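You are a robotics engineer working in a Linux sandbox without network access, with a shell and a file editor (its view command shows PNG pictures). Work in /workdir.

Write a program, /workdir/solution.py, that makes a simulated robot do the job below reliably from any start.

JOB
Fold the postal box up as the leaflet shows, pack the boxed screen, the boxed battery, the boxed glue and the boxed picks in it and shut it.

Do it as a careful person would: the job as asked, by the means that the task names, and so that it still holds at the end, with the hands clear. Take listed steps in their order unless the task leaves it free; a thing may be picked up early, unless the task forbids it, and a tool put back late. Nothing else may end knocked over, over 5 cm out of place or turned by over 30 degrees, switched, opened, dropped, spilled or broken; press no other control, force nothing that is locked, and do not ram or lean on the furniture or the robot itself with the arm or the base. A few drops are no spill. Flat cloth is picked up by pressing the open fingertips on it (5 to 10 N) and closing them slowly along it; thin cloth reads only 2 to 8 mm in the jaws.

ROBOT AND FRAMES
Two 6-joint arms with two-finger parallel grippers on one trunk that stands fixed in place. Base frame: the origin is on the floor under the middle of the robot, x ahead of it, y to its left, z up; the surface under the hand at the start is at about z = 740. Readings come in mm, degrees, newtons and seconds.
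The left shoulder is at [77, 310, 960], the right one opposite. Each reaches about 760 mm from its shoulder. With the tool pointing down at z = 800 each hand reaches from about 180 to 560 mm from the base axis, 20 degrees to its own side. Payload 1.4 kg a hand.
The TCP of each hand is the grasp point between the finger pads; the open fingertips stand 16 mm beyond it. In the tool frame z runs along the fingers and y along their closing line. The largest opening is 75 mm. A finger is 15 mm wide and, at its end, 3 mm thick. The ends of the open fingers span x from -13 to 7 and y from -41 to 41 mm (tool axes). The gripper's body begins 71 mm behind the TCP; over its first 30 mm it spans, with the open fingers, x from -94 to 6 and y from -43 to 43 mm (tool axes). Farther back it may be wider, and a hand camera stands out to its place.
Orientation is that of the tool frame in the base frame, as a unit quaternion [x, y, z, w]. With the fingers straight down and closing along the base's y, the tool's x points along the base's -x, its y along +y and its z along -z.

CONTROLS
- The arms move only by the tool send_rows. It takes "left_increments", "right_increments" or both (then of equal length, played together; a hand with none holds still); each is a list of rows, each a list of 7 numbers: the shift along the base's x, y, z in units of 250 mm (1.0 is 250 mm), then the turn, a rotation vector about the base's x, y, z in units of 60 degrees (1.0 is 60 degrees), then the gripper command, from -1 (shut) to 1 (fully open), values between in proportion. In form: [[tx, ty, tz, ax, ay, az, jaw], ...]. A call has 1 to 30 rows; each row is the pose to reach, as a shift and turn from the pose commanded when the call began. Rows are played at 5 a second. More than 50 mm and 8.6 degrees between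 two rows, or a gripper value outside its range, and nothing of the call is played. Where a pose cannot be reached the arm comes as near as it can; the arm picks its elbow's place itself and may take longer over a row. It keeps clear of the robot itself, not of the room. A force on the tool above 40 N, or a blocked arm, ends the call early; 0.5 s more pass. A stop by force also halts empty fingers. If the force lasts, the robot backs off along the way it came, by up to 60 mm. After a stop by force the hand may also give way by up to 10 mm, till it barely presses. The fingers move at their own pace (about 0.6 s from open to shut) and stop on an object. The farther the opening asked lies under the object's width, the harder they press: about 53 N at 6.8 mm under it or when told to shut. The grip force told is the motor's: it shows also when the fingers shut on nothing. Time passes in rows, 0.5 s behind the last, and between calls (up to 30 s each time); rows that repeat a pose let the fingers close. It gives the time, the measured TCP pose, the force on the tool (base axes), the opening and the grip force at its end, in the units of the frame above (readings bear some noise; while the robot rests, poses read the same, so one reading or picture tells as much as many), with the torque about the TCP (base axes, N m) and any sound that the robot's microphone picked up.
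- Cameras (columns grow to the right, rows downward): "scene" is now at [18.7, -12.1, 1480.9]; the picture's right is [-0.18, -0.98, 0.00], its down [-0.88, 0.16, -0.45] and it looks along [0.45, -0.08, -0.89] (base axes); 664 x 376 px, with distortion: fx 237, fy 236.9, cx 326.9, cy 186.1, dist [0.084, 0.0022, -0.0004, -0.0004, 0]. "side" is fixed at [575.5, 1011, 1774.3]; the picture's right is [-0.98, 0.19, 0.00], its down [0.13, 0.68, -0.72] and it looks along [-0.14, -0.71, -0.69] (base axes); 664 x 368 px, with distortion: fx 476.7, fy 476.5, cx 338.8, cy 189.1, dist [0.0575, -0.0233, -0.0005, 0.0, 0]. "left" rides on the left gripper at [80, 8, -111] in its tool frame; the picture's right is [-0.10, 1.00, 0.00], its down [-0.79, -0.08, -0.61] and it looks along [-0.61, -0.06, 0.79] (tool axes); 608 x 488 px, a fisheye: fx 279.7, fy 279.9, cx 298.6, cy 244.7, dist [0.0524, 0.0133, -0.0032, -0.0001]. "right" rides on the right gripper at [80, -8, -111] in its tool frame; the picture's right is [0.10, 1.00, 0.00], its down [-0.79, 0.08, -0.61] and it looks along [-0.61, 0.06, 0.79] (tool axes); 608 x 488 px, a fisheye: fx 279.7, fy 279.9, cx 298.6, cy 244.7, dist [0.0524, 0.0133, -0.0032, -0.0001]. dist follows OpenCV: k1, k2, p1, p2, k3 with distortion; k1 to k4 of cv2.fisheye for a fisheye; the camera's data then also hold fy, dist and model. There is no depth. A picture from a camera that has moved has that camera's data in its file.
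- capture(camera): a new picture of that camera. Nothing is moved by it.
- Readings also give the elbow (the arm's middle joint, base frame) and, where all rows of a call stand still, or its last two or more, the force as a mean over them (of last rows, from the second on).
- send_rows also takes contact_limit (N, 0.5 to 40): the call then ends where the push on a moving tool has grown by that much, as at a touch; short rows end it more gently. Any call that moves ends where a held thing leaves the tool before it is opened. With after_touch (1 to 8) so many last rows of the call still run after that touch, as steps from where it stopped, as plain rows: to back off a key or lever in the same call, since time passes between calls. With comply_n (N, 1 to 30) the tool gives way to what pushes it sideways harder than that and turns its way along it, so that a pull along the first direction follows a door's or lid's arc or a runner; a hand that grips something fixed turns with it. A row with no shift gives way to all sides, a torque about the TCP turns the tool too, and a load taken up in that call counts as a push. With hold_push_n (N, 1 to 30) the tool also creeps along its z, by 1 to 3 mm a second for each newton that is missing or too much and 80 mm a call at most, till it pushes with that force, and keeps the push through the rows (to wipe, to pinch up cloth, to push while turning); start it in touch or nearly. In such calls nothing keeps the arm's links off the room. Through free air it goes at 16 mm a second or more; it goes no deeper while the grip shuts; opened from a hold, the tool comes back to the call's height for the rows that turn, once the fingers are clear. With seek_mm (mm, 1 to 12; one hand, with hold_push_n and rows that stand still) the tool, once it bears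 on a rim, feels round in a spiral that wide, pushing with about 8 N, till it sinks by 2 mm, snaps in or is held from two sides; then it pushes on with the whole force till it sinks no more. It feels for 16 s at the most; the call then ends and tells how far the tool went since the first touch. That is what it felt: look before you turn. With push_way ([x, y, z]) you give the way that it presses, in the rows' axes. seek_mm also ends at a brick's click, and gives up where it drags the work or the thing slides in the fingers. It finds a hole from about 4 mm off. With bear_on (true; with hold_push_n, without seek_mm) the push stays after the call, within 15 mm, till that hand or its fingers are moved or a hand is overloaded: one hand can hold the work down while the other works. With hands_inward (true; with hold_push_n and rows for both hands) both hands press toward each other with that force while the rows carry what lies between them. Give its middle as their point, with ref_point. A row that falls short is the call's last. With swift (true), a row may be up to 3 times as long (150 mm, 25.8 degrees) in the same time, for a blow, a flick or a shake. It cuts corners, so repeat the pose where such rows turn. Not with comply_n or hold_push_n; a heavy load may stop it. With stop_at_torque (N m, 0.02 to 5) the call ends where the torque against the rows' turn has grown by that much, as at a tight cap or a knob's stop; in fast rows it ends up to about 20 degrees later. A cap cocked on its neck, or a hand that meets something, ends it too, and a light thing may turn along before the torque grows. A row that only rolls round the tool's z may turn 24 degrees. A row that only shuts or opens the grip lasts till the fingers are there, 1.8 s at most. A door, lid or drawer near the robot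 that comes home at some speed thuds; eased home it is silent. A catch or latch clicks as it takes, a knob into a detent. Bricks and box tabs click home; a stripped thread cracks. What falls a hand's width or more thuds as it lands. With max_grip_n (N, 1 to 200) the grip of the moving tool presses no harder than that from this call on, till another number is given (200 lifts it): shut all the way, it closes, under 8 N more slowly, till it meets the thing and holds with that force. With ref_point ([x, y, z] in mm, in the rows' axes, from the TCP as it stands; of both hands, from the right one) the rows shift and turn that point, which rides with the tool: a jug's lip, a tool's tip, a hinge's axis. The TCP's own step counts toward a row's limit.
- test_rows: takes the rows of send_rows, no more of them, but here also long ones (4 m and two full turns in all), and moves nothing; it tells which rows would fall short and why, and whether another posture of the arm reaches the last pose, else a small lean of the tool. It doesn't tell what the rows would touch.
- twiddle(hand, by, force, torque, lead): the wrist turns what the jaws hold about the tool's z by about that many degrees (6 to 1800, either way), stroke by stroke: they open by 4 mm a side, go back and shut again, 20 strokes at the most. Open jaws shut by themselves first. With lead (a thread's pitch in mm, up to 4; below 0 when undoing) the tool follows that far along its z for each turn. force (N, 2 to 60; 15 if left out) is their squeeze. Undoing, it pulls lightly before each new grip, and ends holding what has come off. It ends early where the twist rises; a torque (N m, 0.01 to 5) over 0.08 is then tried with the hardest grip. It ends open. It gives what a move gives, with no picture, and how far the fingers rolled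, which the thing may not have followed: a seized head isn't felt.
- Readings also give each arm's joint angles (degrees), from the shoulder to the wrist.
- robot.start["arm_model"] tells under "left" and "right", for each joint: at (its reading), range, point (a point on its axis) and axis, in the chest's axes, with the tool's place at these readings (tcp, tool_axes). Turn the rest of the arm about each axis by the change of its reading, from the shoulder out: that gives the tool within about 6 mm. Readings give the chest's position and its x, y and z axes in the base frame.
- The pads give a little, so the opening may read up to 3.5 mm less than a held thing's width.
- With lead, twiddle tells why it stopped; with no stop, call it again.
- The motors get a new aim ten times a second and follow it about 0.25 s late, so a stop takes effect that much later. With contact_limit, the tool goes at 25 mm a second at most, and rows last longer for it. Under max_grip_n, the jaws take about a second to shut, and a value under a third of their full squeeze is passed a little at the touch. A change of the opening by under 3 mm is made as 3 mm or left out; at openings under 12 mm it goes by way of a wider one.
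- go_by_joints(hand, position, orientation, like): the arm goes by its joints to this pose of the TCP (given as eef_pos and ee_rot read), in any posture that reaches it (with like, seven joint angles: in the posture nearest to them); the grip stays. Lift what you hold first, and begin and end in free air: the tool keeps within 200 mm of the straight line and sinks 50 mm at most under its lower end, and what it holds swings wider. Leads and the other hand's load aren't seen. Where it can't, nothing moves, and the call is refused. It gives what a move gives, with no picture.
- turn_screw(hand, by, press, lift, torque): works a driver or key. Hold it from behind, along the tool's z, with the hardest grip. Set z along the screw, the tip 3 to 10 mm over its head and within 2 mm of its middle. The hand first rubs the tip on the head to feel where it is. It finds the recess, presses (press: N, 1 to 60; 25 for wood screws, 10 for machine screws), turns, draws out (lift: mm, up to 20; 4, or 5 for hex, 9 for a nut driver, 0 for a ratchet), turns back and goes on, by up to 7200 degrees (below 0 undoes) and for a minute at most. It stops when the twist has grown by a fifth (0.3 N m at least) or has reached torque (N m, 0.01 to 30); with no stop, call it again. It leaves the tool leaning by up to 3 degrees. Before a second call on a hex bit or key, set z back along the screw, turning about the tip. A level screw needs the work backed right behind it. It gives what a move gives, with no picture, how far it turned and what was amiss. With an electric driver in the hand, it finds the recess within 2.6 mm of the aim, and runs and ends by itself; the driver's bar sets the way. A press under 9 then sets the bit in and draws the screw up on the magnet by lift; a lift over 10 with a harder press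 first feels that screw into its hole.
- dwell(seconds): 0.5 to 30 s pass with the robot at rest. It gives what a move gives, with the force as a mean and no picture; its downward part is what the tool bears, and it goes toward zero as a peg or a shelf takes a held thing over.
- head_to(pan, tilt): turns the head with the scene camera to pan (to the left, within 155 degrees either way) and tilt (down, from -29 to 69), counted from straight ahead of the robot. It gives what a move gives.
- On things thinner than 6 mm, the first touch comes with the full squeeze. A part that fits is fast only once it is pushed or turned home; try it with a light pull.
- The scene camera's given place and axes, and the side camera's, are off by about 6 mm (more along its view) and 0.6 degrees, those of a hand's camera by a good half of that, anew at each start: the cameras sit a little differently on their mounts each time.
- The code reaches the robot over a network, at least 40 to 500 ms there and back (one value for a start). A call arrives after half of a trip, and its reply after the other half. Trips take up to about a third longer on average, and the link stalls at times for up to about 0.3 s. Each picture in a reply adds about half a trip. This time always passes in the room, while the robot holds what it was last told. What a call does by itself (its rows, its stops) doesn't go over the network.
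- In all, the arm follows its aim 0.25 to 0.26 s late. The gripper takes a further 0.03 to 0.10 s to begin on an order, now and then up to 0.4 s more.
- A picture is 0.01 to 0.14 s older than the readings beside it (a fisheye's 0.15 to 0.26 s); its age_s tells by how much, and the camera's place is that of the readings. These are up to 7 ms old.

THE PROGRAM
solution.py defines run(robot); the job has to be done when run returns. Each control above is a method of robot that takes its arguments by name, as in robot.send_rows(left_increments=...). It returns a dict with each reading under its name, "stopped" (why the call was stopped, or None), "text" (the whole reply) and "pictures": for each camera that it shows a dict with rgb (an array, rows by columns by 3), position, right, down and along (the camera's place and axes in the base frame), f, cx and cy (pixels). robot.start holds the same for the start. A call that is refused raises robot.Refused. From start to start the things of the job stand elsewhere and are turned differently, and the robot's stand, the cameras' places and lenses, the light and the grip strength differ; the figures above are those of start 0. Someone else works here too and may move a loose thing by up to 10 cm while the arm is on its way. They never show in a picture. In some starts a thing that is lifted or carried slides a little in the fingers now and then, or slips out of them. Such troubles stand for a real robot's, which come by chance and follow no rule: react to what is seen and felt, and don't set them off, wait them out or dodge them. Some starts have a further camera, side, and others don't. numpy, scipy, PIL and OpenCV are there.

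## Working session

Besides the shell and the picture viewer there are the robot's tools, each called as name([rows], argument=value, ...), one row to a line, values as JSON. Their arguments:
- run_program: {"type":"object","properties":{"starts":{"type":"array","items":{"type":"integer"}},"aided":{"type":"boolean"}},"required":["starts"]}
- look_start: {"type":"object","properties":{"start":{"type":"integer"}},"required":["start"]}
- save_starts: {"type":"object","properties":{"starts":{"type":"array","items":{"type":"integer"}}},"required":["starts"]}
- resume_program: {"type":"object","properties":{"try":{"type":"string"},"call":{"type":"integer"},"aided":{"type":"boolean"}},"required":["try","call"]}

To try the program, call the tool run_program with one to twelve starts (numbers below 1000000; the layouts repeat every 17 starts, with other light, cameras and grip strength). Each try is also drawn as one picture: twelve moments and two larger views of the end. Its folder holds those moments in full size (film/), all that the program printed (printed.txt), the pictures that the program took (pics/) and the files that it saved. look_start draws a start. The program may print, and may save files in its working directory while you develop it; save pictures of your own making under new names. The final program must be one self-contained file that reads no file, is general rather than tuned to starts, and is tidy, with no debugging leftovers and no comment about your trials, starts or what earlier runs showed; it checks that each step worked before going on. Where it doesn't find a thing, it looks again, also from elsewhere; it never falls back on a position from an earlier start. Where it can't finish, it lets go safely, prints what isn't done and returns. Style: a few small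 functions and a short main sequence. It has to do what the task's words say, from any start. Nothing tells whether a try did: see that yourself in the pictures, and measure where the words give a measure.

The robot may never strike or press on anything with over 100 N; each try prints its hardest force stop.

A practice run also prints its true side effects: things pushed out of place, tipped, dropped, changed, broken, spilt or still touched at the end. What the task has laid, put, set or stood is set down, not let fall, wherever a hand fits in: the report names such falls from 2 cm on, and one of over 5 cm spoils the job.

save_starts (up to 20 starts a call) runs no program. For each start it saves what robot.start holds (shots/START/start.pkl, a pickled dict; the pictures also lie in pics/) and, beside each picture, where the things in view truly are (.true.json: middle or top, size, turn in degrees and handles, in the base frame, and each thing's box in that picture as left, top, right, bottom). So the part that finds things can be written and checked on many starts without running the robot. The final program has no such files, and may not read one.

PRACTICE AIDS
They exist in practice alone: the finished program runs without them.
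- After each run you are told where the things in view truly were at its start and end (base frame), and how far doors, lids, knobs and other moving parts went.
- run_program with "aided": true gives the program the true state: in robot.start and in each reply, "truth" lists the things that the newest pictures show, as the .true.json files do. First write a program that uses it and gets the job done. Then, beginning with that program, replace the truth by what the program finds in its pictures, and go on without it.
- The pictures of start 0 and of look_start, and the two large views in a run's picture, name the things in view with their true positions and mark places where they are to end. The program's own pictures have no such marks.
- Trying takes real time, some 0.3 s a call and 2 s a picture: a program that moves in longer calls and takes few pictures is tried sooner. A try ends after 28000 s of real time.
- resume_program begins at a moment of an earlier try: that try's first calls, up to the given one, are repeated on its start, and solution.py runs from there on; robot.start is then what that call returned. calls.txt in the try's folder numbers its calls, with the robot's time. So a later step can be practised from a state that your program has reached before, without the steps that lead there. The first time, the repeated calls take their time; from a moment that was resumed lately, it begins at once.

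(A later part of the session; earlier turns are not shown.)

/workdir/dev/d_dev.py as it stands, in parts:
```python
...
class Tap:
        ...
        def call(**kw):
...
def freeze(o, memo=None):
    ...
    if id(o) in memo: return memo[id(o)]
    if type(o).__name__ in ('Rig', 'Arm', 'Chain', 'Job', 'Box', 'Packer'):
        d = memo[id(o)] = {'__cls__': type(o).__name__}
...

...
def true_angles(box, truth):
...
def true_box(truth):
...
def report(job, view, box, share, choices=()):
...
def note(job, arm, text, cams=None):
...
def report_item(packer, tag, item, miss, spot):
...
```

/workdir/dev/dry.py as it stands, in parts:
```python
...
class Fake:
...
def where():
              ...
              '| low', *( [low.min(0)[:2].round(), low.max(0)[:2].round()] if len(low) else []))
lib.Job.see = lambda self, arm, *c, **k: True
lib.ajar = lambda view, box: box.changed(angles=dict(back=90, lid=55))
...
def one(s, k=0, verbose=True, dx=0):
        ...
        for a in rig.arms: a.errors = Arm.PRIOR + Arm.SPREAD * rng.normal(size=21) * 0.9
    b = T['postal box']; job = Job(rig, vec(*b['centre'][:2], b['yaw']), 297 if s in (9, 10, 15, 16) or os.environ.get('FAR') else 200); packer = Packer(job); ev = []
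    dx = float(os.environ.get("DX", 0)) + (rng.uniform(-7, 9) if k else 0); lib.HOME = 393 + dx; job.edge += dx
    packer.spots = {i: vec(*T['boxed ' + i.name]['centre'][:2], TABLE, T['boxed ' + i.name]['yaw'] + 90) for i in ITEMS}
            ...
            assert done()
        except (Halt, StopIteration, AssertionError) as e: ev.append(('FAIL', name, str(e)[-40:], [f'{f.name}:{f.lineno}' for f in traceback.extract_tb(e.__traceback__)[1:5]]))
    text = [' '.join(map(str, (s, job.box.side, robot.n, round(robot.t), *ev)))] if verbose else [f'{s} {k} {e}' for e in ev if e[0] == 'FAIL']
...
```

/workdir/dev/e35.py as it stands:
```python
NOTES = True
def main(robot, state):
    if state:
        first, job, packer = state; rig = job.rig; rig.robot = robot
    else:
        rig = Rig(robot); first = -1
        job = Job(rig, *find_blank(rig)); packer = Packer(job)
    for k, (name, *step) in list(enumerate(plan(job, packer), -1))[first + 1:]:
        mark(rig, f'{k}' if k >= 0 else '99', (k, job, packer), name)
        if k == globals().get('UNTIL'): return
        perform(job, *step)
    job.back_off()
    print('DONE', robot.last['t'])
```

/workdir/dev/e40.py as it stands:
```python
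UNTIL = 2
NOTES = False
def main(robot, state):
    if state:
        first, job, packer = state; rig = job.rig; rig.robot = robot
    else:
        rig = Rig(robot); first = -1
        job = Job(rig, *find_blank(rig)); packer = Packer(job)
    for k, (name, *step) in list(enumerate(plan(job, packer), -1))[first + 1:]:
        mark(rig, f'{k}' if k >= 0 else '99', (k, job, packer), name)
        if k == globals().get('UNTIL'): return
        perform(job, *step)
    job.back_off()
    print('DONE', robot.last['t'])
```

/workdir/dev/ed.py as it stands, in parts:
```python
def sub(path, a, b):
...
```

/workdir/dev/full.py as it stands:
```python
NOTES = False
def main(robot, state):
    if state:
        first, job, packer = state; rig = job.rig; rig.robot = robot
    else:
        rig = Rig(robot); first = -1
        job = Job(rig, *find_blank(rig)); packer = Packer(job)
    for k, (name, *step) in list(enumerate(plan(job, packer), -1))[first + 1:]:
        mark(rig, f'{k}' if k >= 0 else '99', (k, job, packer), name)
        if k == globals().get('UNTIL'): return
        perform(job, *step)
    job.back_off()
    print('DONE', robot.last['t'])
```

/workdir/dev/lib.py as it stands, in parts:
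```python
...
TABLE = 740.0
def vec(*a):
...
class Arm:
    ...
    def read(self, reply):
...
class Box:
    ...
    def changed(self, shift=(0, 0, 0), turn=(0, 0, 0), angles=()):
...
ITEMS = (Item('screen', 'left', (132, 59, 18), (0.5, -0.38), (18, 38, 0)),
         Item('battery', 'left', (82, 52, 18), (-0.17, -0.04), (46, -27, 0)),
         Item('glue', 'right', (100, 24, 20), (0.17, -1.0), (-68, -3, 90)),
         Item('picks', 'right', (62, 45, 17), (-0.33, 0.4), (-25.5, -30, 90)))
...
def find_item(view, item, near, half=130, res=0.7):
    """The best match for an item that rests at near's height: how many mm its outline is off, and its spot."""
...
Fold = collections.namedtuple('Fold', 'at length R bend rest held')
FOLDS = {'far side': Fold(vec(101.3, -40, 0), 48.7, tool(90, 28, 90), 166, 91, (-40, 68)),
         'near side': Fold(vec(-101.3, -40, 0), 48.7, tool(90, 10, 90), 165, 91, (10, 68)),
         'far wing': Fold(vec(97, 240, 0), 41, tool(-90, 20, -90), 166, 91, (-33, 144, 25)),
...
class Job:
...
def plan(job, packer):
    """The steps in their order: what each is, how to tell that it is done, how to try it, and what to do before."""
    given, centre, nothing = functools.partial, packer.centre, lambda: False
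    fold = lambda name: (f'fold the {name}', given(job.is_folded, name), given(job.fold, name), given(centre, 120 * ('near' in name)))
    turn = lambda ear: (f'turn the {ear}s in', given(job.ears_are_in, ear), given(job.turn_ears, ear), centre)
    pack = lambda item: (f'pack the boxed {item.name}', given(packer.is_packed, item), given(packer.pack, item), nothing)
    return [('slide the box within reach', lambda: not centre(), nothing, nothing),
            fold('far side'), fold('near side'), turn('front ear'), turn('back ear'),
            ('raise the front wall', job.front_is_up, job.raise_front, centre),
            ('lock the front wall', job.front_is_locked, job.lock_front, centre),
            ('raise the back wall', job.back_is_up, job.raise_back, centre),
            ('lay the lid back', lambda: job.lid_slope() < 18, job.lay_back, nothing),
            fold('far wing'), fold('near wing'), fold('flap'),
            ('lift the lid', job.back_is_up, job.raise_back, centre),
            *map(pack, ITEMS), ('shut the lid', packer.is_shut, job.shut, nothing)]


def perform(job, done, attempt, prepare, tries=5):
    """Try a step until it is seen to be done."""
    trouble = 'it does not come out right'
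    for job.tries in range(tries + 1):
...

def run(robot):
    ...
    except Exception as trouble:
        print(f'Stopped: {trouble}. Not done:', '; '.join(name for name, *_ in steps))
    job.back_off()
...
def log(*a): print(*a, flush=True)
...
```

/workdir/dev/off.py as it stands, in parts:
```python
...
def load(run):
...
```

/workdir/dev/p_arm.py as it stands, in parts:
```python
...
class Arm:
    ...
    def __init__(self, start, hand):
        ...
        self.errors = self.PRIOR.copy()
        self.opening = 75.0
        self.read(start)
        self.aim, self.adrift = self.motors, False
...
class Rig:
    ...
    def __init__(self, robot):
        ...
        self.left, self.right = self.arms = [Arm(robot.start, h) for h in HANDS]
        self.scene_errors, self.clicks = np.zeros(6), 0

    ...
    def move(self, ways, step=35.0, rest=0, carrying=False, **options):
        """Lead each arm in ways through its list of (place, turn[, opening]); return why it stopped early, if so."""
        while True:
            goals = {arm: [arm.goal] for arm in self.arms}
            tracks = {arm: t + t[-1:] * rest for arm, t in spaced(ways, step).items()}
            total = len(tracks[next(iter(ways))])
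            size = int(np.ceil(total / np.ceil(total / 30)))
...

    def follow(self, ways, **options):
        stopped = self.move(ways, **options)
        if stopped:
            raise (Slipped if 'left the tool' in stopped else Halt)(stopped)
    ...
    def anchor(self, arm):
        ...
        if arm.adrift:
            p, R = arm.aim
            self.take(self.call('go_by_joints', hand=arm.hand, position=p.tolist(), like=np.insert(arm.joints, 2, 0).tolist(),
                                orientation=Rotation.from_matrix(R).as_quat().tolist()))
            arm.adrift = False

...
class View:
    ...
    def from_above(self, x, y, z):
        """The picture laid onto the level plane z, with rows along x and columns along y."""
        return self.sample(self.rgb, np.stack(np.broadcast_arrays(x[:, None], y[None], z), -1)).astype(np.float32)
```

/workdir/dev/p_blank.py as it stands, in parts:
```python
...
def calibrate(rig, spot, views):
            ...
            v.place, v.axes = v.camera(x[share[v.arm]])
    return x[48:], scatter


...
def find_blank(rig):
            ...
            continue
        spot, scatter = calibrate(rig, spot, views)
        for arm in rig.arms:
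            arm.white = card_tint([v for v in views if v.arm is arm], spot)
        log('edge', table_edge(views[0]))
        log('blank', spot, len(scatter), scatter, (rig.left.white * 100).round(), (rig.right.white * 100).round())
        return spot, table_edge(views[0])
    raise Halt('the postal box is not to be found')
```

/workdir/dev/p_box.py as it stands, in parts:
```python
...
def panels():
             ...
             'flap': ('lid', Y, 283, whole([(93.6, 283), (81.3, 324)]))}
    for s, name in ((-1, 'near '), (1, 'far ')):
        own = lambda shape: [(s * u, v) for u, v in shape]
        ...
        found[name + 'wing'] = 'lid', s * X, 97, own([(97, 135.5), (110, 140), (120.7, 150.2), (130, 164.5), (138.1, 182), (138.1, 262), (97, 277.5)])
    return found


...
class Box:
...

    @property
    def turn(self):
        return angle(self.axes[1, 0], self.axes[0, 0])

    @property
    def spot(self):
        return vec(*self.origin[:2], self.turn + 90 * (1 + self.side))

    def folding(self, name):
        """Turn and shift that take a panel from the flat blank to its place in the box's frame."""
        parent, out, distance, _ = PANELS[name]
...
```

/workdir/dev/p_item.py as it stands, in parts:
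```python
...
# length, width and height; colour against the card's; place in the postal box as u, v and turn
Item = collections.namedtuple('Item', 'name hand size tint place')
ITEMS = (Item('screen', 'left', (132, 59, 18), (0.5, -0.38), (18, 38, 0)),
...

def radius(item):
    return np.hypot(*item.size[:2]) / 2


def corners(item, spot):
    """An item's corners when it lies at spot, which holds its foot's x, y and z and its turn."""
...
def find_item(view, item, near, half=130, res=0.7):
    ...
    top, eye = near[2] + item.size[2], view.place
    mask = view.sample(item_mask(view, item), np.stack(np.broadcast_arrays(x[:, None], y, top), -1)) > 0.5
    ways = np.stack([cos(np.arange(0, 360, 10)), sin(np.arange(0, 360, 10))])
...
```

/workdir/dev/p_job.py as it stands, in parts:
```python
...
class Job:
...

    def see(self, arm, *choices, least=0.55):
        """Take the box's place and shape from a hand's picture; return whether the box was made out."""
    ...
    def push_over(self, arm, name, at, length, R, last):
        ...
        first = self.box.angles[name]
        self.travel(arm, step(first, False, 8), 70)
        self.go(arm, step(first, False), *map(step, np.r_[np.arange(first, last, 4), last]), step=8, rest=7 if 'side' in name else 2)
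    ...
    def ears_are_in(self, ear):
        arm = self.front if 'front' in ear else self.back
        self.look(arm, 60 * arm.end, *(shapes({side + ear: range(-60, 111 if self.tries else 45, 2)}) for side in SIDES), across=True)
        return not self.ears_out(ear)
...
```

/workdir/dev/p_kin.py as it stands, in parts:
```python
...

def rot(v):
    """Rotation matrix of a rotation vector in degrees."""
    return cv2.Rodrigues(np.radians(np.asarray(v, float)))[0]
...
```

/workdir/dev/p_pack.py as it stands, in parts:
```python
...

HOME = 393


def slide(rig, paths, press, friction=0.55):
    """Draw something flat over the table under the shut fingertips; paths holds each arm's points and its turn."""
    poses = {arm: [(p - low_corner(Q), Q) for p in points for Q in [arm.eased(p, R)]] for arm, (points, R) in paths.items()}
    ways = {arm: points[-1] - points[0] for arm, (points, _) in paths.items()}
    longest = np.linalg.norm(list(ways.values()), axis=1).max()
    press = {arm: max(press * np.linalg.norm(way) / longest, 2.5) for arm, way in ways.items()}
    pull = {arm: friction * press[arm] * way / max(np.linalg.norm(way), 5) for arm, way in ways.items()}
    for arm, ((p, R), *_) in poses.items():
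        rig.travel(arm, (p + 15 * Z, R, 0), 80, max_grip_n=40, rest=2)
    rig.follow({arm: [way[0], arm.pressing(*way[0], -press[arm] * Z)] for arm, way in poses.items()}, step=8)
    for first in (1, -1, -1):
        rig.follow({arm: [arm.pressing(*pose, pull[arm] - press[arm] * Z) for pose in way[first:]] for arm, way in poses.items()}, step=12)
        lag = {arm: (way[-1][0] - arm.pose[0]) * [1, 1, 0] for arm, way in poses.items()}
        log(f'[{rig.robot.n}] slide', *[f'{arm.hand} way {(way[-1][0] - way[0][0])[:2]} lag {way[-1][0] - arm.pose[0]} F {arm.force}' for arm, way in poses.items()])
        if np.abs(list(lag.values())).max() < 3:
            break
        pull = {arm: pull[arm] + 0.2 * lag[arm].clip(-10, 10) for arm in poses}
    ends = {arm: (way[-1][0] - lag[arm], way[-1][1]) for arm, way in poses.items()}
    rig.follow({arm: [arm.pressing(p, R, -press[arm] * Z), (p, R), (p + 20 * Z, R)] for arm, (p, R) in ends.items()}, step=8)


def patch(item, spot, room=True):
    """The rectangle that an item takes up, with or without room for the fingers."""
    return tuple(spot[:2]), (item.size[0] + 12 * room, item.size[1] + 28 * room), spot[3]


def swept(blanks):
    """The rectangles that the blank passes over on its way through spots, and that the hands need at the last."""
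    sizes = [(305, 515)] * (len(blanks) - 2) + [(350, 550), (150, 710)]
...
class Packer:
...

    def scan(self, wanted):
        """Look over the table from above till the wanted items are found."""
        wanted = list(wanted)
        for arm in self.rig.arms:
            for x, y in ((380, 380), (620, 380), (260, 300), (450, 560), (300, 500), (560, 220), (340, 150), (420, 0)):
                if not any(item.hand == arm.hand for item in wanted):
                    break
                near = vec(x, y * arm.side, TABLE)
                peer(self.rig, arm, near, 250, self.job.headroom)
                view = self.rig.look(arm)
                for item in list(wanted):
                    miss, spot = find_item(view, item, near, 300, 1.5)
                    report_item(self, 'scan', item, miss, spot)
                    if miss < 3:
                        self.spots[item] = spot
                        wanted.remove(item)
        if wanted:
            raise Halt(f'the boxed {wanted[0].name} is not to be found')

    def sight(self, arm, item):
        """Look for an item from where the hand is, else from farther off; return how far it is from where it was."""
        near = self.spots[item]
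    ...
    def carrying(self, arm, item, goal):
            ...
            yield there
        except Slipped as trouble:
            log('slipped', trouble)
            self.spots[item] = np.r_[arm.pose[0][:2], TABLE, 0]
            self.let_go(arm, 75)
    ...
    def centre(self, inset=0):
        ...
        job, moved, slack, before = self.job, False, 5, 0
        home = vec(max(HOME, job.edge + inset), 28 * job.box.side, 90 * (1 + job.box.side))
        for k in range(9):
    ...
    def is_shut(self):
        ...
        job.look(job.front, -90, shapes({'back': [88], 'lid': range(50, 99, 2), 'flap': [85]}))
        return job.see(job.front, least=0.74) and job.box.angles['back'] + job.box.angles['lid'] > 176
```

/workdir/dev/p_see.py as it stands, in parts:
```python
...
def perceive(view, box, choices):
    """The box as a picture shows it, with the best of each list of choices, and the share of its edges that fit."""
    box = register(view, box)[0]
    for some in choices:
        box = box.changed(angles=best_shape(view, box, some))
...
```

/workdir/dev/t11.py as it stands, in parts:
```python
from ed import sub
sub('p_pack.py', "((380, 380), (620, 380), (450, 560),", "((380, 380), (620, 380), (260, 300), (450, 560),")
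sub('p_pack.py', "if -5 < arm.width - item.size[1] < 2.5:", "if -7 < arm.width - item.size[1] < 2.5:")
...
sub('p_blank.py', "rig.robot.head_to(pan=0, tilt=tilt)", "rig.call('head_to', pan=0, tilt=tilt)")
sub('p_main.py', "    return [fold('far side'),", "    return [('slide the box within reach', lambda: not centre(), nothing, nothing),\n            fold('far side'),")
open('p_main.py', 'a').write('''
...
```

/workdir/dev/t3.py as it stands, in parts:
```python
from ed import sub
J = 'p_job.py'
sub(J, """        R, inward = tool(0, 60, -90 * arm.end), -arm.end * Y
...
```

```bash
cd /workdir/dev && mkdir -p old/c13 && cp p_*.py d_dev.py old/c13/ && cat > /tmp/e.py <<'EOF'
from ed import sub
sub('p_pack.py', 'HOME = 393', 'HOME = 388')
sub('dry.py', 'lib.HOME = 393 + dx', 'lib.HOME = 388 + dx')
sub('p_job.py', 'self.travel(arm, step(first, False, 8), 70)', 'self.travel(arm, step(first, False, 10), 70)')
sub('p_see.py', "    box = register(view, box)[0]\n", """    seeds = [register(view, box.changed(box.axes[:, 0] * u), (), (5, 3)) for u in (-6, -3, 0, 3, 6)]
    box = max([register(view, box), *seeds], key=lambda fit: fit[1])[0]
""")
sub('p_job.py', 'least=0.55', 'least=0.5')
sub('p_job.py', "range(-60, 111 if self.tries else 45, 2)", "range(-52, 111 if self.tries else -30, 2)")
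sub('p_pack.py', "least=0.74)", "least=0.78 - 0.04 * job.tries)")
sub('p_main.py', "tries=5", "tries=6")
EOF
./py /tmp/e.py; python3 build.py full.py; cat t14.py off.py; awk "/== 16 /,/DONE/" ../runs/082_start58/log.txt | cut -c1-160
```

```text
from off import *
import sys
ims=[]
for a in sys.argv[1:]:
    run,ns=a.split(':'); rig,V=load(run)
    for n in map(int,ns.split(',')):
        v=next(v for v in V if v.n==n)
        box,share=perceive(v,v.prior,v.choices)
        im=cv2.resize(np.ascontiguousarray(v.rgb),None,fx=1.5,fy=1.5,interpolation=cv2.INTER_CUBIC)
        E=box.placed(box.edges(v.place)); ok,uv,nn=find_edges(v,*E,3); P=v.project(E[0]); good=ok.copy(); good[ok]=np.abs(((P[ok]-uv)*nn).sum(1))<1.5
        vis=np.isfinite(edge_profiles(v,*E,1)[2]).all(1)
        for u,g,s in zip(P,good,vis):
            if s: cv2.circle(im,tuple(np.round(((u+.5)*1.5-.5)*16).astype(int).tolist()),20,(0,200,0) if g else (255,0,0),-1,cv2.LINE_AA,4)
        im=im[:540,130:780].copy(); cv2.putText(im,f'{run[-2:]} {n} {share:.2f}',(4,16),0,0.55,(255,0,0),2); ims.append(im)
tile(ims,3)
from lib import *
import lib
def load(run):
    s = int(run.split('start')[1].split('_')[0]) % 17
    st = pickle.load(open(f'/workdir/shots/{s}/start.pkl', 'rb'))
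    class R: start = st
    rig = Rig(R); out = []
    for e in pickle.load(open(f'/workdir/runs/{run}/views.pkl', 'rb')):
        if e['read']: rig.take(e['read'])
        rig.left.errors, rig.right.errors, rig.scene_errors = [np.r_[x, np.zeros(5)] if len(x) == 16 else x for x in e['errors']]
        pic = dict(e['data'], rgb=cv2.imdecode(np.frombuffer(e['png'], np.uint8), 1))
        v = View(pic, rig, getattr(rig, e['hand']) if e['hand'] else None); v.n = e['n']; v.truth = e['truth']; v.prior = thaw(e.get('prior')); v.choices = e.get('choices'); v.white = e.get('white')
        out.append(v)
    return rig, out
def tile(ims, cols, path='/tmp/a.png'):
    H = max(i.shape[0] for i in ims); W = max(i.shape[1] for i in ims)
    m = np.zeros((H*((len(ims)+cols-1)//cols), W*cols, 3), np.uint8)
    for k, i in enumerate(ims): m[(k//cols)*H:(k//cols)*H+i.shape[0], (k%cols)*W:(k%cols)*W+i.shape[1]] = i
    cv2.imwrite(path, m[:, :, ::-1])
def overlay(v, box, sc=1.0):
    im = cv2.resize(np.ascontiguousarray(v.rgb), None, fx=sc, fy=sc, interpolation=cv2.INTER_CUBIC)
    P = box.placed(box.edges(v.place))[0]
    for u in v.project(P): cv2.circle(im, tuple(np.round(((u + .5) * sc - .5) * 16).astype(int).tolist()), 14, (255, 0, 0), -1, cv2.LINE_AA, 4)
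    cv2.putText(im, str(v.n), (4, 16), 0, 0.55, (255, 0, 0), 2)
    return im
[427] == 16 shut the lid
hidden? [np.float64(0.5), np.float64(0.9), np.float64(0.7), np.float64(0.4)]
[431] look r [388.2 -38.2] -2.2 q0.89 | 386,-41,741 -2 t0 | back 35 lid 6/5
  . [435] wall up: tip [-21.7  82.   42.8] F [-0.2  5.7 -0.5] w 0.0
  . [437] lid over: tip [-20.5  60.8  57. ] F [ 0.8 -0.2  3.3] w 74.7
[439] ajar [388.3 -37.2 740. ] 56.5 50 386,-41,741 -2 t0 {'lid': 56.0, 'flap': 51.4, 'near wing': 89.8, 'far wing': 91.9}
  . [441] tucked: tip [-20.2 -75.6  34.3] F [ 0.8 -4.1 -1.7] w 32.9
hidden? [np.float64(7.4), inf, inf, inf]
[449] look r [390.3 -43.9] -2.7 q0.60 | 386,-46,741 -3 t0 | back 84 lid 94/95 flap 85/85
[450] look r [390.4 -43.9] -2.8 q0.65 | 386,-46,741 -3 t0 | 
hidden? [np.float64(7.6), inf, inf, inf]
[457] look r [393.8 -43.8] -2.6 q0.70 | 386,-46,741 -3 t0 | back 84 lid 94/95 flap 85/85
[458] look r [390.7 -43.8] -2.7 q0.67 | 386,-46,741 -3 t0 | 
hidden? [np.float64(7.4), inf, inf, inf]
[465] look r [392.5 -44.1] -2.8 q0.82 | 386,-46,741 -3 t0 | back 84 lid 94/95 flap 85/85
[466] look r [392.5 -44.1] -2.7 q0.85 | 386,-46,741 -3 t0 | 
DONE 1308.0
```

```bash
cd /workdir/dev && ./py t14.py 082_start58:449,450,457,458,465,466
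```

```text
(no output)
```

View /tmp/a.png

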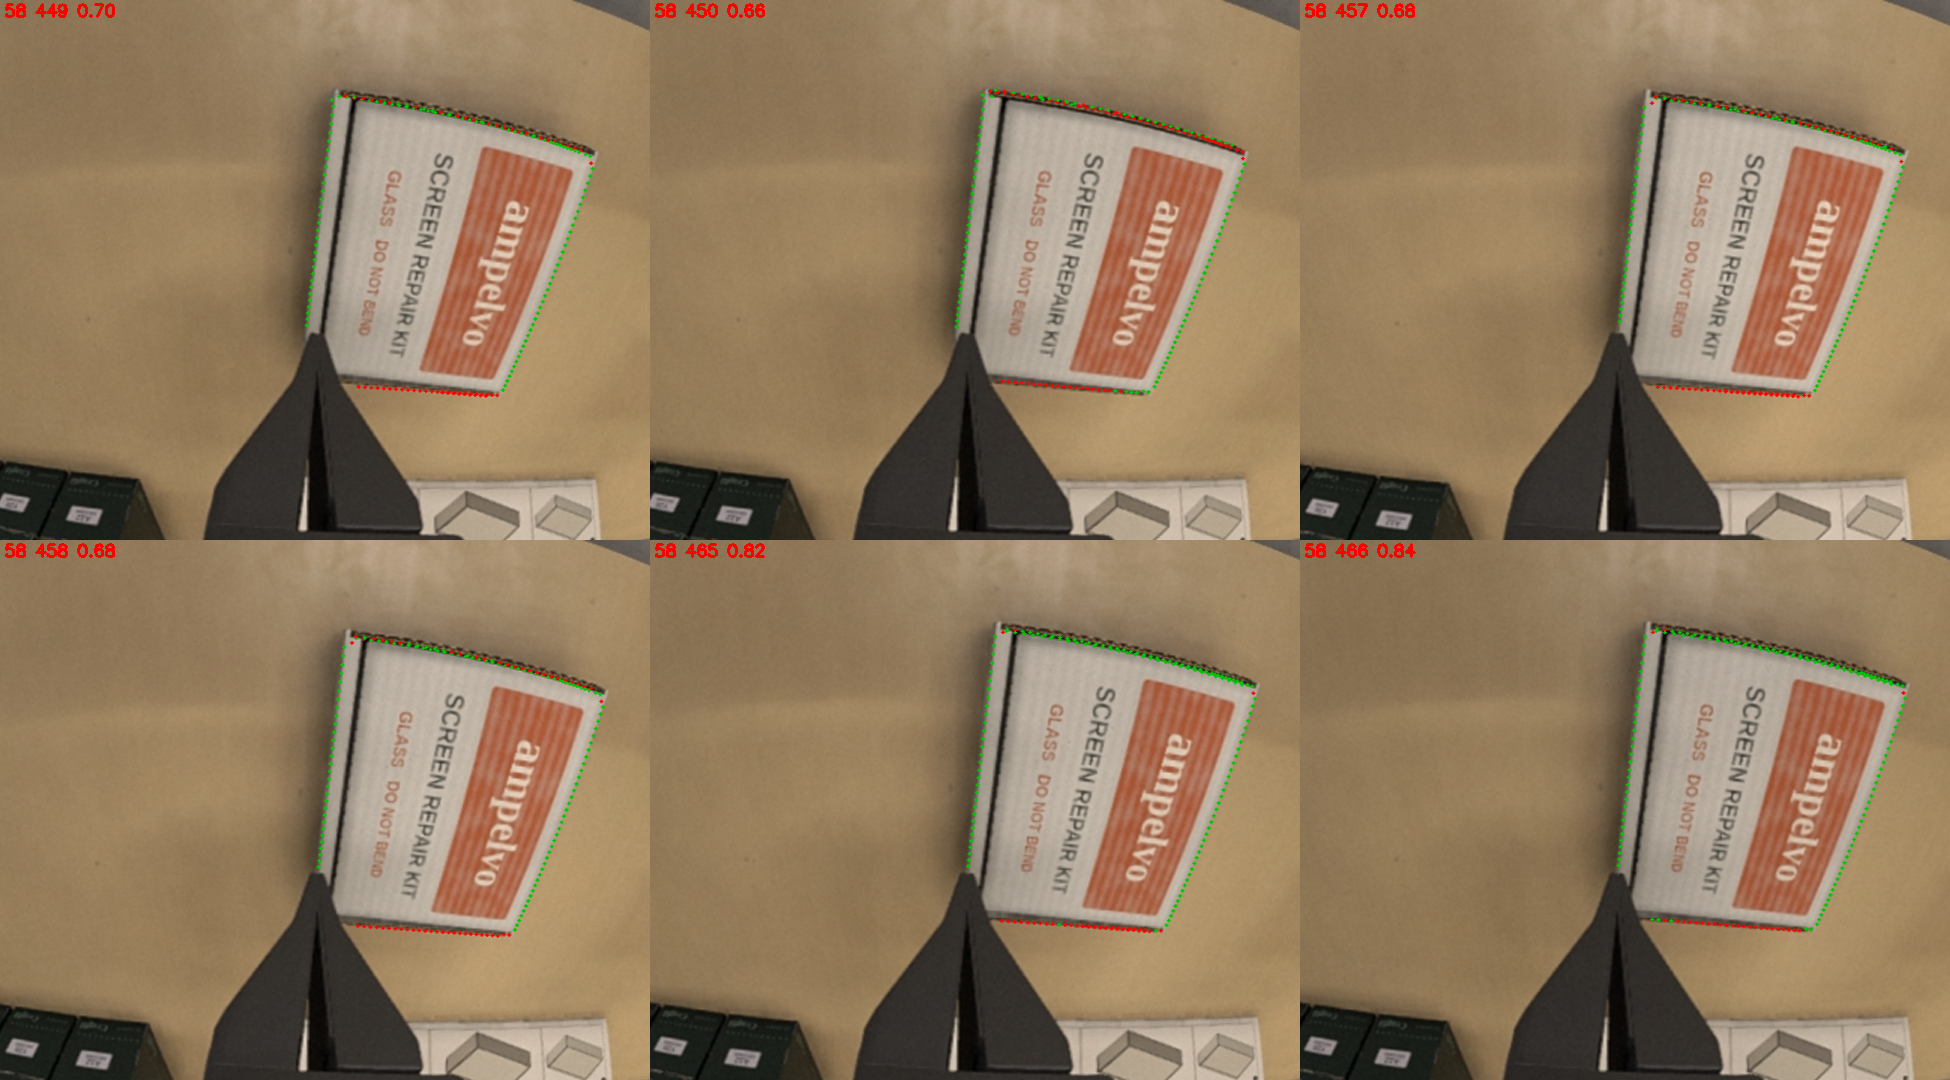

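```bash
cd /workdir/dev && cat > t16.py <<'EOF'
from off import *
import sys, glob, os, re
from multiprocessing import Pool
def one(run):
    rig, V = load(run); out = []
    txt = open(f'/workdir/runs/{run}/log.txt').read()
    ns = {int(n) for n in re.findall(r'\[(\d+)\] scan', txt)}
    for v in V:
        if v.n not in ns: continue
        v.arm.white = next(w.white for w in V if w.arm is v.arm and w.white is not None)
        d = v.axes @ (v.given[1].T @ v.motors[1][:, 2]); near = vec(380, 380 * v.arm.side, TABLE)
        for item in ITEMS:
            miss, spot = find_item(v, item, near, 300, 1.5)
            t = [t for t in v.truth if t['name'] == 'boxed ' + item.name]
            if spot is not None and (not t or np.linalg.norm(spot[:2] - t[0]['centre'][:2]) > 30): out.append((round(miss, 1), run, v.n, v.arm.hand, item.name, spot.round().tolist()))
    return out
if __name__ == '__main__':
    runs = [os.path.basename(d) for r in sys.argv[1:] for d in sorted(glob.glob(f'/workdir/runs/{r}*'))]
    with Pool(2) as p: R = sum(p.map(one, runs, 1), [])
    for r in sorted(R)[:15]: print(r)
EOF
time ./py t16.py 079 082; cd ../runs; grep -l slipped */log.txt | tr '\n' ' '; cd ../dev; cat $(cat PARTS) | grep -v '^ *\(log\|note\|report\|report_item\)(' | awk 'length>120' | wc -l;  cat $(cat PARTS) | grep -v '^ *\(log\|note\|report\|report_item\)(' | awk 'length>130' | wc -l; python3 -m pyflakes --version; python3 -m black --version
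```

```text
(np.float64(11.5), '082_start43', 428, 'left', 'screen', [648.0, 491.0, 740.0, 187.0])
(np.float64(12.6), '082_start43', 430, 'left', 'screen', [648.0, 490.0, 740.0, 196.0])
(np.float64(29.0), '079_start46', 42, 'right', 'battery', [668.0, -451.0, 740.0, 90.0])
069_start33/log.txt 079_start51/log.txt 46
18
real	0m16.310s
user	0m29.539s
sys	0m1.546s
python3.13: No module named pyflakes
python3.13: No module named black
```

```bash
cd /workdir/dev && for f in $(cat PARTS); do grep -n '' $f | grep -v '^[0-9]*: *\(log\|note\|report\|report_item\)(' | awk -v f=$f '{l=$0; sub(/^[0-9]*:/,"",l); if (length(l)>120) print f":"$0}'; done
```

```text
p_arm.py:110:            rows.append([float(v) for v in np.r_[(p - p0) / 250, rotvec(R @ R0.T) / 60, np.clip(opening / 37.5 - 1, -1, 1)]])
p_arm.py:203:            self.take(self.call('go_by_joints', hand=arm.hand, position=p.tolist(), like=np.insert(arm.joints, 2, 0).tolist(),
p_arm.py:255:        dark = cv2.morphologyEx((light < 0.42 * np.percentile(light, 90)).astype(np.uint8), cv2.MORPH_OPEN, np.ones((7, 7)))
p_blank.py:149:    """Find the flat blank and the table's edge, and calibrate the arms on the blank; again if it was moved meanwhile."""
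p_box.py:6:    """Each panel's parent, its outward way, its crease's distance from the floor's middle and its outline, lying flat."""
p_box.py:18:        found[name + 'front ear'] = name + 'side', -Y, 79, own([(103, -79), (103, -138), (138, -138), (147.7, -119), (148.2, -79)])
p_box.py:19:        found[name + 'back ear'] = name + 'side', Y, 78, own([(103, 78), (103, 134), (138.4, 134), (148.2, 115.5), (148.2, 78)])
p_box.py:20:        found[name + 'wing'] = 'lid', s * X, 97, own([(97, 135.5), (110, 140), (120.7, 150.2), (130, 164.5), (138.1, 182), (138.1, 262), (97, 277.5)])
p_box.py:127:                found[name] = np.stack([face, np.where(brown[:, None], -facing, normals), np.cross(normals, Z)])[:, seen]
p_see.py:54:    return [{name: a for names, a in zip(groups, angles) for name in names} for angles in itertools.product(*ranges.values())]
p_see.py:85:    """The box with its lid held a little open, from three lines: the wall top's and the flap's two. None if they are faint."""
p_see.py:92:    ridge, crease, edge = (functools.partial(sharpness, *line) for line in (('top', -137.5, -1), ('flap', 282, -1), ('flap', 324, 1)))
p_item.py:31:    grid = placed(np.stack(np.broadcast_arrays(np.arange(-80, 80, 8.)[:, None], np.arange(-60, 260, 8.), CARD), -1), spot)
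p_item.py:32:    seen = [v.sample(tints(v), grid)[(v.sample(v.blue, grid) > 60) & (v.sample(v.rgb, grid).max(2) < 245)] for v in views]
p_job.py:9:# a point of the crease, the panel's length, the hand's turn, the angle to bend it to, the one it keeps, the spot to hold
p_job.py:31:    span, share = upper - lower, (np.linalg.norm(on_upper) + 0.01) / (np.linalg.norm([on_upper, on_lower], axis=1).sum() + 0.02)
p_job.py:66:        self.rig.follow({arm: self.way(arm, steps) for arm, steps in zip((self.front, self.back), zip(*pairs))}, **options)
p_job.py:119:        self.box = self.box.changed((box.origin - self.box.origin) * [1, 1, 0], Z * (box.turn - self.box.turn), box.angles)
p_job.py:160:            return Step(pivot + T @ (out * span / 2 - low_corner(R)), T @ R, opening, force, pivot + out * span * 0.35 * (roll < 0))
p_job.py:197:        self.go(arm, step(first, False), *map(step, np.r_[np.arange(first, last, 4), last]), step=8, rest=7 if 'side' in name else 2)
p_job.py:207:            choices = shapes({name: range(0, 41, 2), ears: [0]}) + shapes({name: range(60, 101, 2), ears: range(-48, 1, 8)})
p_job.py:226:        """Take an ear by its faces from above and turn it inward, well past its place; return whether it was in the jaws."""
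p_job.py:230:            p = self.box.changed(angles={name: a, wall: upright}).on(name, (s * 131, arm.end * (PANELS[name][2] + 46), 1.5))
p_job.py:255:        self.look(arm, 60 * arm.end, *(shapes({side + ear: range(-52, 111 if self.tries else -30, 2)}) for side in SIDES), across=True)
p_job.py:275:            p = self.box.changed(angles=dict(front=front, top=top, inner=over - top)).on('inner', (u, -136 - reach, -under))
p_job.py:277:            R, opening = tool(0, lean, 90), 45 if over < 70 else (p[1] + 82.8) / cos(lean) + np.interp(over, (70, 130, 150), (14, 3, 0))
p_job.py:284:        raising = [step(a, 16, np.interp(a, (45, 70), (6, 2)), 4 * vec(0, sin(a + 16), cos(a + 16))) for a in np.linspace(first, 90, 8)]
p_job.py:289:                         vec(0, np.interp(a, (25, 50, 80, 130, 150), (7, 5, 1, 2, 3)), -np.interp(a, (25, 60, 100, 130, 150), (5, 10, 14, 12, 5)))) for a in total]
p_job.py:299:            self.go(arm, *[Step(vec(u, -77, 10), tool(0), 0, vec(0, pull, -push)) for pull in (3, -6, 10, 0)], step=4, max_grip_n=push)
p_job.py:376:        arc = [Step(vec(-20, 81.3, 1.5) + 40 * way_at(a) - 3 * way_at(a + 90), R, 0, 5 * way_at(a + 90)) for a in range(20, 91, 10)]
p_job.py:408:            self.go(self.back, *[step(share, 0, 2.5) for share in np.linspace(1, 0, 8)], step(0, 0, 12), step=10, rest=3)
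p_job.py:423:        self.go(self.front, held, held._replace(p=held.p + vec(0, -15, 12)), held._replace(p=away), Step(away + 70 * Z, held.R, 50), step=12, rest=2)
p_job.py:435:        self.go(self.front, *[astride((v + dv, z + dz), (v + dv - 22, z + dz - 60)) for dv, dz in ((-45, 25), (0, 15), (0, 0))], step=10, rest=2)
p_job.py:449:        self.together((free._replace(p=free.p - 20 * Y), top), (free._replace(p=free.p + vec(0, -50, 70)), top._replace(p=top.p + 70 * Z)), step=10)
p_job.py:454:        self.rig.move({self.front: self.way(self.front, [above._replace(p=above.p - 55 * Z)])}, step=6, contact_limit=14)
p_pack.py:10:    poses = {arm: [(p - low_corner(Q), Q) for p in points for Q in [arm.eased(p, R)]] for arm, (points, R) in paths.items()}
p_pack.py:19:        rig.follow({arm: [arm.pressing(*pose, pull[arm] - press[arm] * Z) for pose in way[first:]] for arm, way in poses.items()}, step=12)
p_pack.py:26:    rig.follow({arm: [arm.pressing(p, R, -press[arm] * Z), (p, R), (p + 20 * Z, R)] for arm, (p, R) in ends.items()}, step=8)
p_pack.py:117:        goal = min((base + r * vec(cos(a), arm.side * sin(a), 0) for a in range(-6, 36, 3) for r in (450, 470, 490)), key=cost)
p_pack.py:156:        for turn, x, y in itertools.product((0, 90), np.arange(max(300, self.job.edge + 15), 600, 15), range(300, 525, 15)):
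p_pack.py:196:        """Slide the box to where the hands reach all of it, at least inset from the table's edge; return whether anything was moved."""
p_pack.py:226:        return np.linalg.norm((self.spots[item] - self.place_for(item))[:2]) < 12 and np.abs(u).max() < 95 and v.min() > -68
p_pack.py:234:            self.rig.travel(arm, (p + 75 * Z, arm.eased(p + 75 * Z, R)), job.headroom if arm is job.back else 75, rest=2, carrying=True)
p_pack.py:256:        return job.see(job.front, least=0.78 - 0.04 * job.tries) and job.box.angles['back'] + job.box.angles['lid'] > 176
p_main.py:8:    fold = lambda name: (f'fold the {name}', given(job.is_folded, name), given(job.fold, name), given(centre, 120 * ('near' in name)))
p_main.py:10:    pack = lambda item: (f'pack the boxed {item.name}', given(packer.is_packed, item), given(packer.pack, item), nothing)
```

```bash
cd /workdir/dev && cat > tr.py <<'EOF'
"""tr.py out.pkl : every row of the dry run, to compare two versions."""
import dry, sys, pickle, numpy as np
from multiprocessing import Pool
dry.audit = lambda *a: {}
def one(s):
    calls = []; send = dry.Fake.send_rows
    def rec(self, **kw): calls.append(kw); return send(self, **kw)
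    dry.Fake.send_rows = rec
    text = dry.one(s, s % 2); dry.Fake.send_rows = send
    return text, calls
if __name__ == '__main__':
    with Pool(2) as p: R = p.map(one, (1, 6, 9, 10), 1)
    pickle.dump(R, open(sys.argv[1], 'wb'))
    for t, c in R: print(t, len(c))
    if len(sys.argv) > 2:
        for (_, a), (_, b) in zip(R, pickle.load(open(sys.argv[2], 'rb'))):
            worst = 0
            for k, (x, y) in enumerate(zip(a, b)):
                if x.keys() != y.keys() or any(np.shape(x[n]) != np.shape(y[n]) for n in x): print('differs at', k); break
                worst = max(worst, *(np.abs(np.array(x[n], float) - y[n]).max() for n in x))
            print(len(a), len(b), worst)
EOF
python3 build.py full.py; time ./py tr.py /tmp/tr0.pkl; mkdir -p old/c14; cp p_*.py d_dev.py old/c14/
```

```text
['1 1 347 1075 pic>331,-435 scr>366,360 scr>402,-10 DRAW bat [548. 351.] bat>430,55 glu>316,31 pic>359,58'] 347
['6 -1 337 1050 scr>366,450 scr>406,10 DRAW bat [539. 402.] bat>434,-55 glu>320,-31 pic>362,-58'] 337
['9 -1 398 1201 glu>356,-345 pic>337,-420 DRAW scr [526. 451.] scr>400,10 DRAW bat [547. 351.] bat>428,-55 glu>314,-31 pic>356,-58'] 398
['10 1 401 1208 glu>362,-435 scr>378,360 pic>343,-510 scr>406,-10 DRAW bat [544. 377.] bat>434,55 glu>320,31 pic>362,58'] 401
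real	0m14.901s
user	0m29.088s
sys	0m0.104s
```

```bash
cd /workdir/dev && cat > p_job.py <<'EOF'


# ---------------------------------------------------------------- two hands at the box

class Step(collections.namedtuple('Step', 'p R opening force at', defaults=(0.0, None, None))):
    """A hand's place and turn in the box's frame, its opening, and the force that it presses with at a point."""

    def moved(self, shift):
        return self._replace(p=self.p + shift)

    def pressed(self, force):
        return self._replace(force=force)


def low_corner(R):
    """From the middle of the fingertips to their lowest corner."""
    return R[:, 0] * np.interp(R[2, 0], (-0.1, 0.1), (6, -5))


class Hands:
    """The two arms at the box: one works on the side of its front wall, the other on the side of its lid."""

    def __init__(self, rig, spot):
        self.rig, self.box = rig, Box(spot)
        self.front, self.back = rig.arms[::self.box.side]
        self.front.end, self.back.end = -1, 1

    def way(self, arm, steps):
        """Steps in the box's frame as poses to ask for, with the give under each step's force made up for."""
        way = []
        for s in steps:
            p, R = self.box.pose(s.p, s.R)
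            if s.force is not None:
                p, R = arm.pressing(p, R, self.box.axes @ s.force, None if s.at is None else self.box.at(s.at))
            way.append((p, R, s.opening))
        return way

    def go(self, arm, *steps, **options):
        self.rig.follow({arm: self.way(arm, steps)}, **options)

    def together(self, *pairs, **options):
        """Both hands through pairs of steps, the front hand's first."""
        ways = {arm: self.way(arm, steps) for arm, steps in zip((self.front, self.back), zip(*pairs))}
        self.rig.follow(ways, **options)

    def tip(self, arm):
        return self.box.local(arm.pose[0])

    def travel(self, arm, to, height=110, **options):
        self.rig.travel(arm, self.way(arm, [to])[0], height, **options)

    @property
    def headroom(self):
        return max(110, self.box.on('flap', (0, 324, 0))[2] + 30)

    def other(self, arm):
        return self.back if arm is self.front else self.front

    def clear(self, arm):
        """Take a hand out of the other's way."""
        height, (_, v, z) = self.headroom if arm is self.back else 110, self.tip(arm)
        if v * arm.end < 270 or z < height:
            self.travel(arm, Step(vec(0, 280 * arm.end, max(height + 8, 150)), tool(0, 10)), height, exact=False)
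        self.rig.anchor(arm)

    def park(self, arm):
        self.rig.travel(arm, parked(arm), self.headroom)
        self.rig.anchor(arm)

    def back_off(self):
        """Let go of whatever the hands hold and draw them back along their fingers."""
        for arm in self.rig.arms:
            with contextlib.suppress(Halt):
                p, R = arm.pose
                self.rig.move({arm: [(p, R, min(arm.width + 15, 75))] * 4 + [(p - 45 * R[:, 2], R)]}, step=10)
        for arm in self.rig.arms:
            with contextlib.suppress(Halt):
                self.rig.anchor(arm)
                self.park(arm)

    def hold(self, arm, u, v, lean=35, force=25, z=CARD):
        """Press the box onto the table, leaning away from the other hand; return the step without the force."""
        held = Step(vec(u, v, z), tool(0, lean, -90 * arm.end))
        self.clear(self.other(arm))
        self.travel(arm, held.moved(20 * Z))
        self.go(arm, held, held.pressed(force * (0.2 * Y * (z > CARD) - Z)), step=8, rest=1)
        return held

    @contextlib.contextmanager
    def holding(self, arm, *where):
        held = self.hold(arm, *where)
        yield
        self.clear(self.other(arm))
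        self.go(arm, held, held.moved(20 * Z), step=8)

    def adopt(self, box):
        shift = (box.origin - self.box.origin) * [1, 1, 0]
        self.box = self.box.changed(shift, Z * (box.turn - self.box.turn), box.angles)

    def see(self, arm, *choices, least=0.5):
        """Take the box's place and shape from a hand's picture; return whether the box was made out."""
        view = self.rig.look(arm)
        box, share = perceive(view, self.box, choices)
        report(self, view, box, share, choices)
        if share > least:
            self.adopt(box)
        return share > least

    def find(self):
        """Look for the box with the head."""
        for arm in self.rig.arms:
            self.park(arm)
        view = self.rig.look()
        sprung = shapes({'back': [42], 'lid': (5, 25, 50)}) if self.box.angles['back'] > 20 else []
        found = [search(view, self.box.changed(angles=angles), range(-40, 41, 4)) for angles in [{}, *sprung]]
        box, share = register(view, max(found, key=lambda f: f[0])[1], (), (5, 3, 2))
        report(self, view, box, share, ())
        if share > 0.4:
            self.adopt(box)

    def hover(self, arm, v, across=False):
        """Bring a hand's camera over the box, looking across the table or away from the robot."""
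        p, heading = (vec(0, v - 20 * arm.end, 175), -90 * arm.end) if across else (vec(-15, v, 175), 0)
        self.clear(self.other(arm))
        self.travel(arm, Step(p, tool(heading)), exact=False, rest=2)

    def look(self, arm, v, *choices, across=False):
        """Look at the box from above v, and for it elsewhere if it is not there; return its creases' angles."""
        for shift in (0, 0, 25):
            self.hover(arm, v + shift * arm.end, across)
            if self.see(arm, *choices):
                return self.box.angles
            self.find()
        raise Halt('the postal box cannot be made out')


# ---------------------------------------------------------------- folding

SIDES = {'far ': 1, 'near ': -1}
LOCKED = dict(front=89.5, top=94, inner=85)
WALLS = {side + part: 90 for side in SIDES for part in ('side', 'front ear')} | LOCKED
# a point of the crease, the panel's length, the hand's turn, the angle to bend to, the one kept, the spot to hold
Fold = collections.namedtuple('Fold', 'at length R bend rest held')
FOLDS = {'far side': Fold(vec(101.3, -40, 0), 48.7, tool(90, 28, 90), 166, 91, (-40, 68)),
         'near side': Fold(vec(-101.3, -40, 0), 48.7, tool(90, 10, 90), 165, 91, (10, 68)),
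         'far wing': Fold(vec(97, 240, 0), 41, tool(-90, 20, -90), 166, 91, (-33, 144, 25)),
         'near wing': Fold(vec(-97, 240, 0), 41, tool(-90, 20, -90), 167, 91, (-33, 144, 25)),
         'flap': Fold(vec(0, 283, 0), 41, tool(0, 15, 0), 98, 50, (-33, 144, 25))}


def way_at(slope):
    """The way along a panel that has risen from the lid's flat place by an angle."""
    return vec(0, cos(slope), sin(slope))


def astride(upper, lower, on_upper=(0, 0), on_lower=(0, 0), u=-20):
    """A step with the two fingertips at given v and z, and with the forces that they press with."""
    upper, lower, forces = vec(u, *upper), vec(u, *lower), vec((0, *on_upper), (0, *on_lower))
    span, loads = upper - lower, np.linalg.norm(forces, axis=1) + 0.01
    R = tool(0, angle(span[2], abs(span[1])), 90 * np.sign(span[1]))
    return Step(lower + span / 2, R, np.linalg.norm(span), forces.sum(0), lower + span * loads[0] / loads.sum())


def at_rear(lean, press=0.0, push=0.0, off=0.0):
    """A step with one fingertip pressing on the lid and the other pushing on the back wall."""
    lower = vec(84 + off, 35)
    return astride(lower + 75 * vec(-cos(lean), sin(lean)), lower, (0, -press), (-push, 0))


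class Folder(Hands):
    """The folds of the leaflet, and how to tell from a picture that each is made."""

    def __init__(self, rig, spot):
        super().__init__(rig, spot)
        self.overbend, self.tries = dict.fromkeys(FOLDS, 0.0), 0

    def pinch_up(self, arm, pivot, out, reach, R, rolls=(19, 33)):
        """Raise a flat panel: one finger stands at pivot, the other grips the panel's edge, and the hand rolls."""
        def step(roll, span, opening, force=None):
            T, pressed = rot(np.cross(out, Z) * roll), pivot + out * span * 0.35 * (roll < 0)
            return Step(pivot + T @ (out * span / 2 - low_corner(R)), T @ R, opening, force, pressed)

        span, flat = reach + 5, -3
        landed = step(flat, span, span)
        self.travel(arm, landed.moved(35 * Z))
        for roll in rolls:
            self.go(arm, landed, step(flat, span, span, -22 * Z), step=8)
            note(self, arm, f'landed')
            self.go(arm, step(flat, span, 0, -22 * Z), rest=5, max_grip_n=13)
            note(self, arm, f'closed')
            width = arm.width
            pivot = pivot + out * ((self.tip(arm) - step(flat, width, 0).p) @ out)
            self.go(arm, *[step(a, width, width - 8, -24 * Z - 5.5 * out) for a in (0, roll / 2, roll)], step=8)
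            note(self, arm, f'roll {roll} w {width:.1f}')
            span, flat = width + 6, -1
            self.go(arm, *[step(a, span, span, -12 * Z) for a in (roll, roll, roll / 2, 0)], step=8)
            landed = step(flat, span, span)
        self.go(arm, landed, landed.moved(35 * Z), step=8)

    def push_over(self, arm, name, at, length, R, last):
        """Fold a panel past upright with the inner face of one open finger; at is a point of its crease."""
        out, first, is_wall = PANELS[name][1], self.box.angles[name], 'side' in name
        R = rot(np.cross(out, Z) * -8) @ R

        def step(a, pushing=True, off=0):
            along, up = out * cos(a) + Z * sin(a), Z * cos(a) - out * sin(a)
            p = at + (Z - up) * CARD / 2 + out * off + (along * (length - 11) if a > 90 else along * length - Z * 11)
            p[2] = max(p[2], 1.5)
            force = up * np.interp(a, (60, 100), (4.2, 5.3)) - along * np.interp(a, (45, 70), (5, 0))
            force *= (a - first) / (last - first) if first > 60 else 1
            firm = np.interp(a, (135, 144, 160) if is_wall else (165, 172, 185), (0, 8, 18))
            force = force - firm * (Z + out * np.interp(a, (144, 172), (0.75, 0.3)))
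            middle = p - low_corner(R) - R[:, 1] * np.sign(R[:, 1] @ out) * 37.5
            return Step(middle, R, 75, force if pushing else None, p)

        self.travel(arm, step(first, False, 10), 70)
        over = map(step, np.r_[np.arange(first, last, 4), last])
        self.go(arm, step(first, False), *over, step=8, rest=7 if is_wall else 2)
        note(self, arm, 'pushed')
        back = [step(a, False) for a in np.linspace(last, last / 2 - 10, 6)]
        self.go(arm, *back, back[-1].moved(50 * Z), step=12)

    def is_folded(self, name):
        """Whether a side wall, a wing or the flap has been folded far enough."""
        arm, v, choices = self.back, 240, shapes({name: range(0, 101, 2)})
        if 'side' in name:
            arm, v, ears = self.front, -60, tuple(ear for ear in PANELS if PANELS[ear][0] == name)
            choices = shapes({name: range(0, 41, 2), ears: [0]})
            choices += shapes({name: range(60, 101, 2), ears: range(-48, 1, 8)})
        return self.look(arm, v, choices, across=name != 'flap')[name] > FOLDS[name].rest - 4.5 - self.tries

    def fold(self, name):
        """Lift a panel's edge off the table and bend it over so far that it springs back to its place."""
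        fold, out = FOLDS[name], PANELS[name][1]
        arm = self.front if 'side' in name else self.back
        if self.box.angles[name] < 35:
            self.pinch_up(arm, fold.at - 12.5 * out + CARD * Z, out, fold.length + 12.5, fold.R)
            self.box.angles[name] = 14
            self.is_folded(name)
        else:
            self.overbend[name] += min(fold.rest - self.box.angles[name], 8)
        with self.holding(self.other(arm), *fold.held):
            self.push_over(arm, name, fold.at, fold.length, fold.R, min(fold.bend + self.overbend[name], 172))
        self.box.angles.update({ear: -40 for ear in PANELS if PANELS[ear][0] == name}, **{name: fold.rest})

    def turn_ear(self, arm, side, ear):
        """Take an ear by its faces from above and turn it in, well past its place; return whether it was held."""
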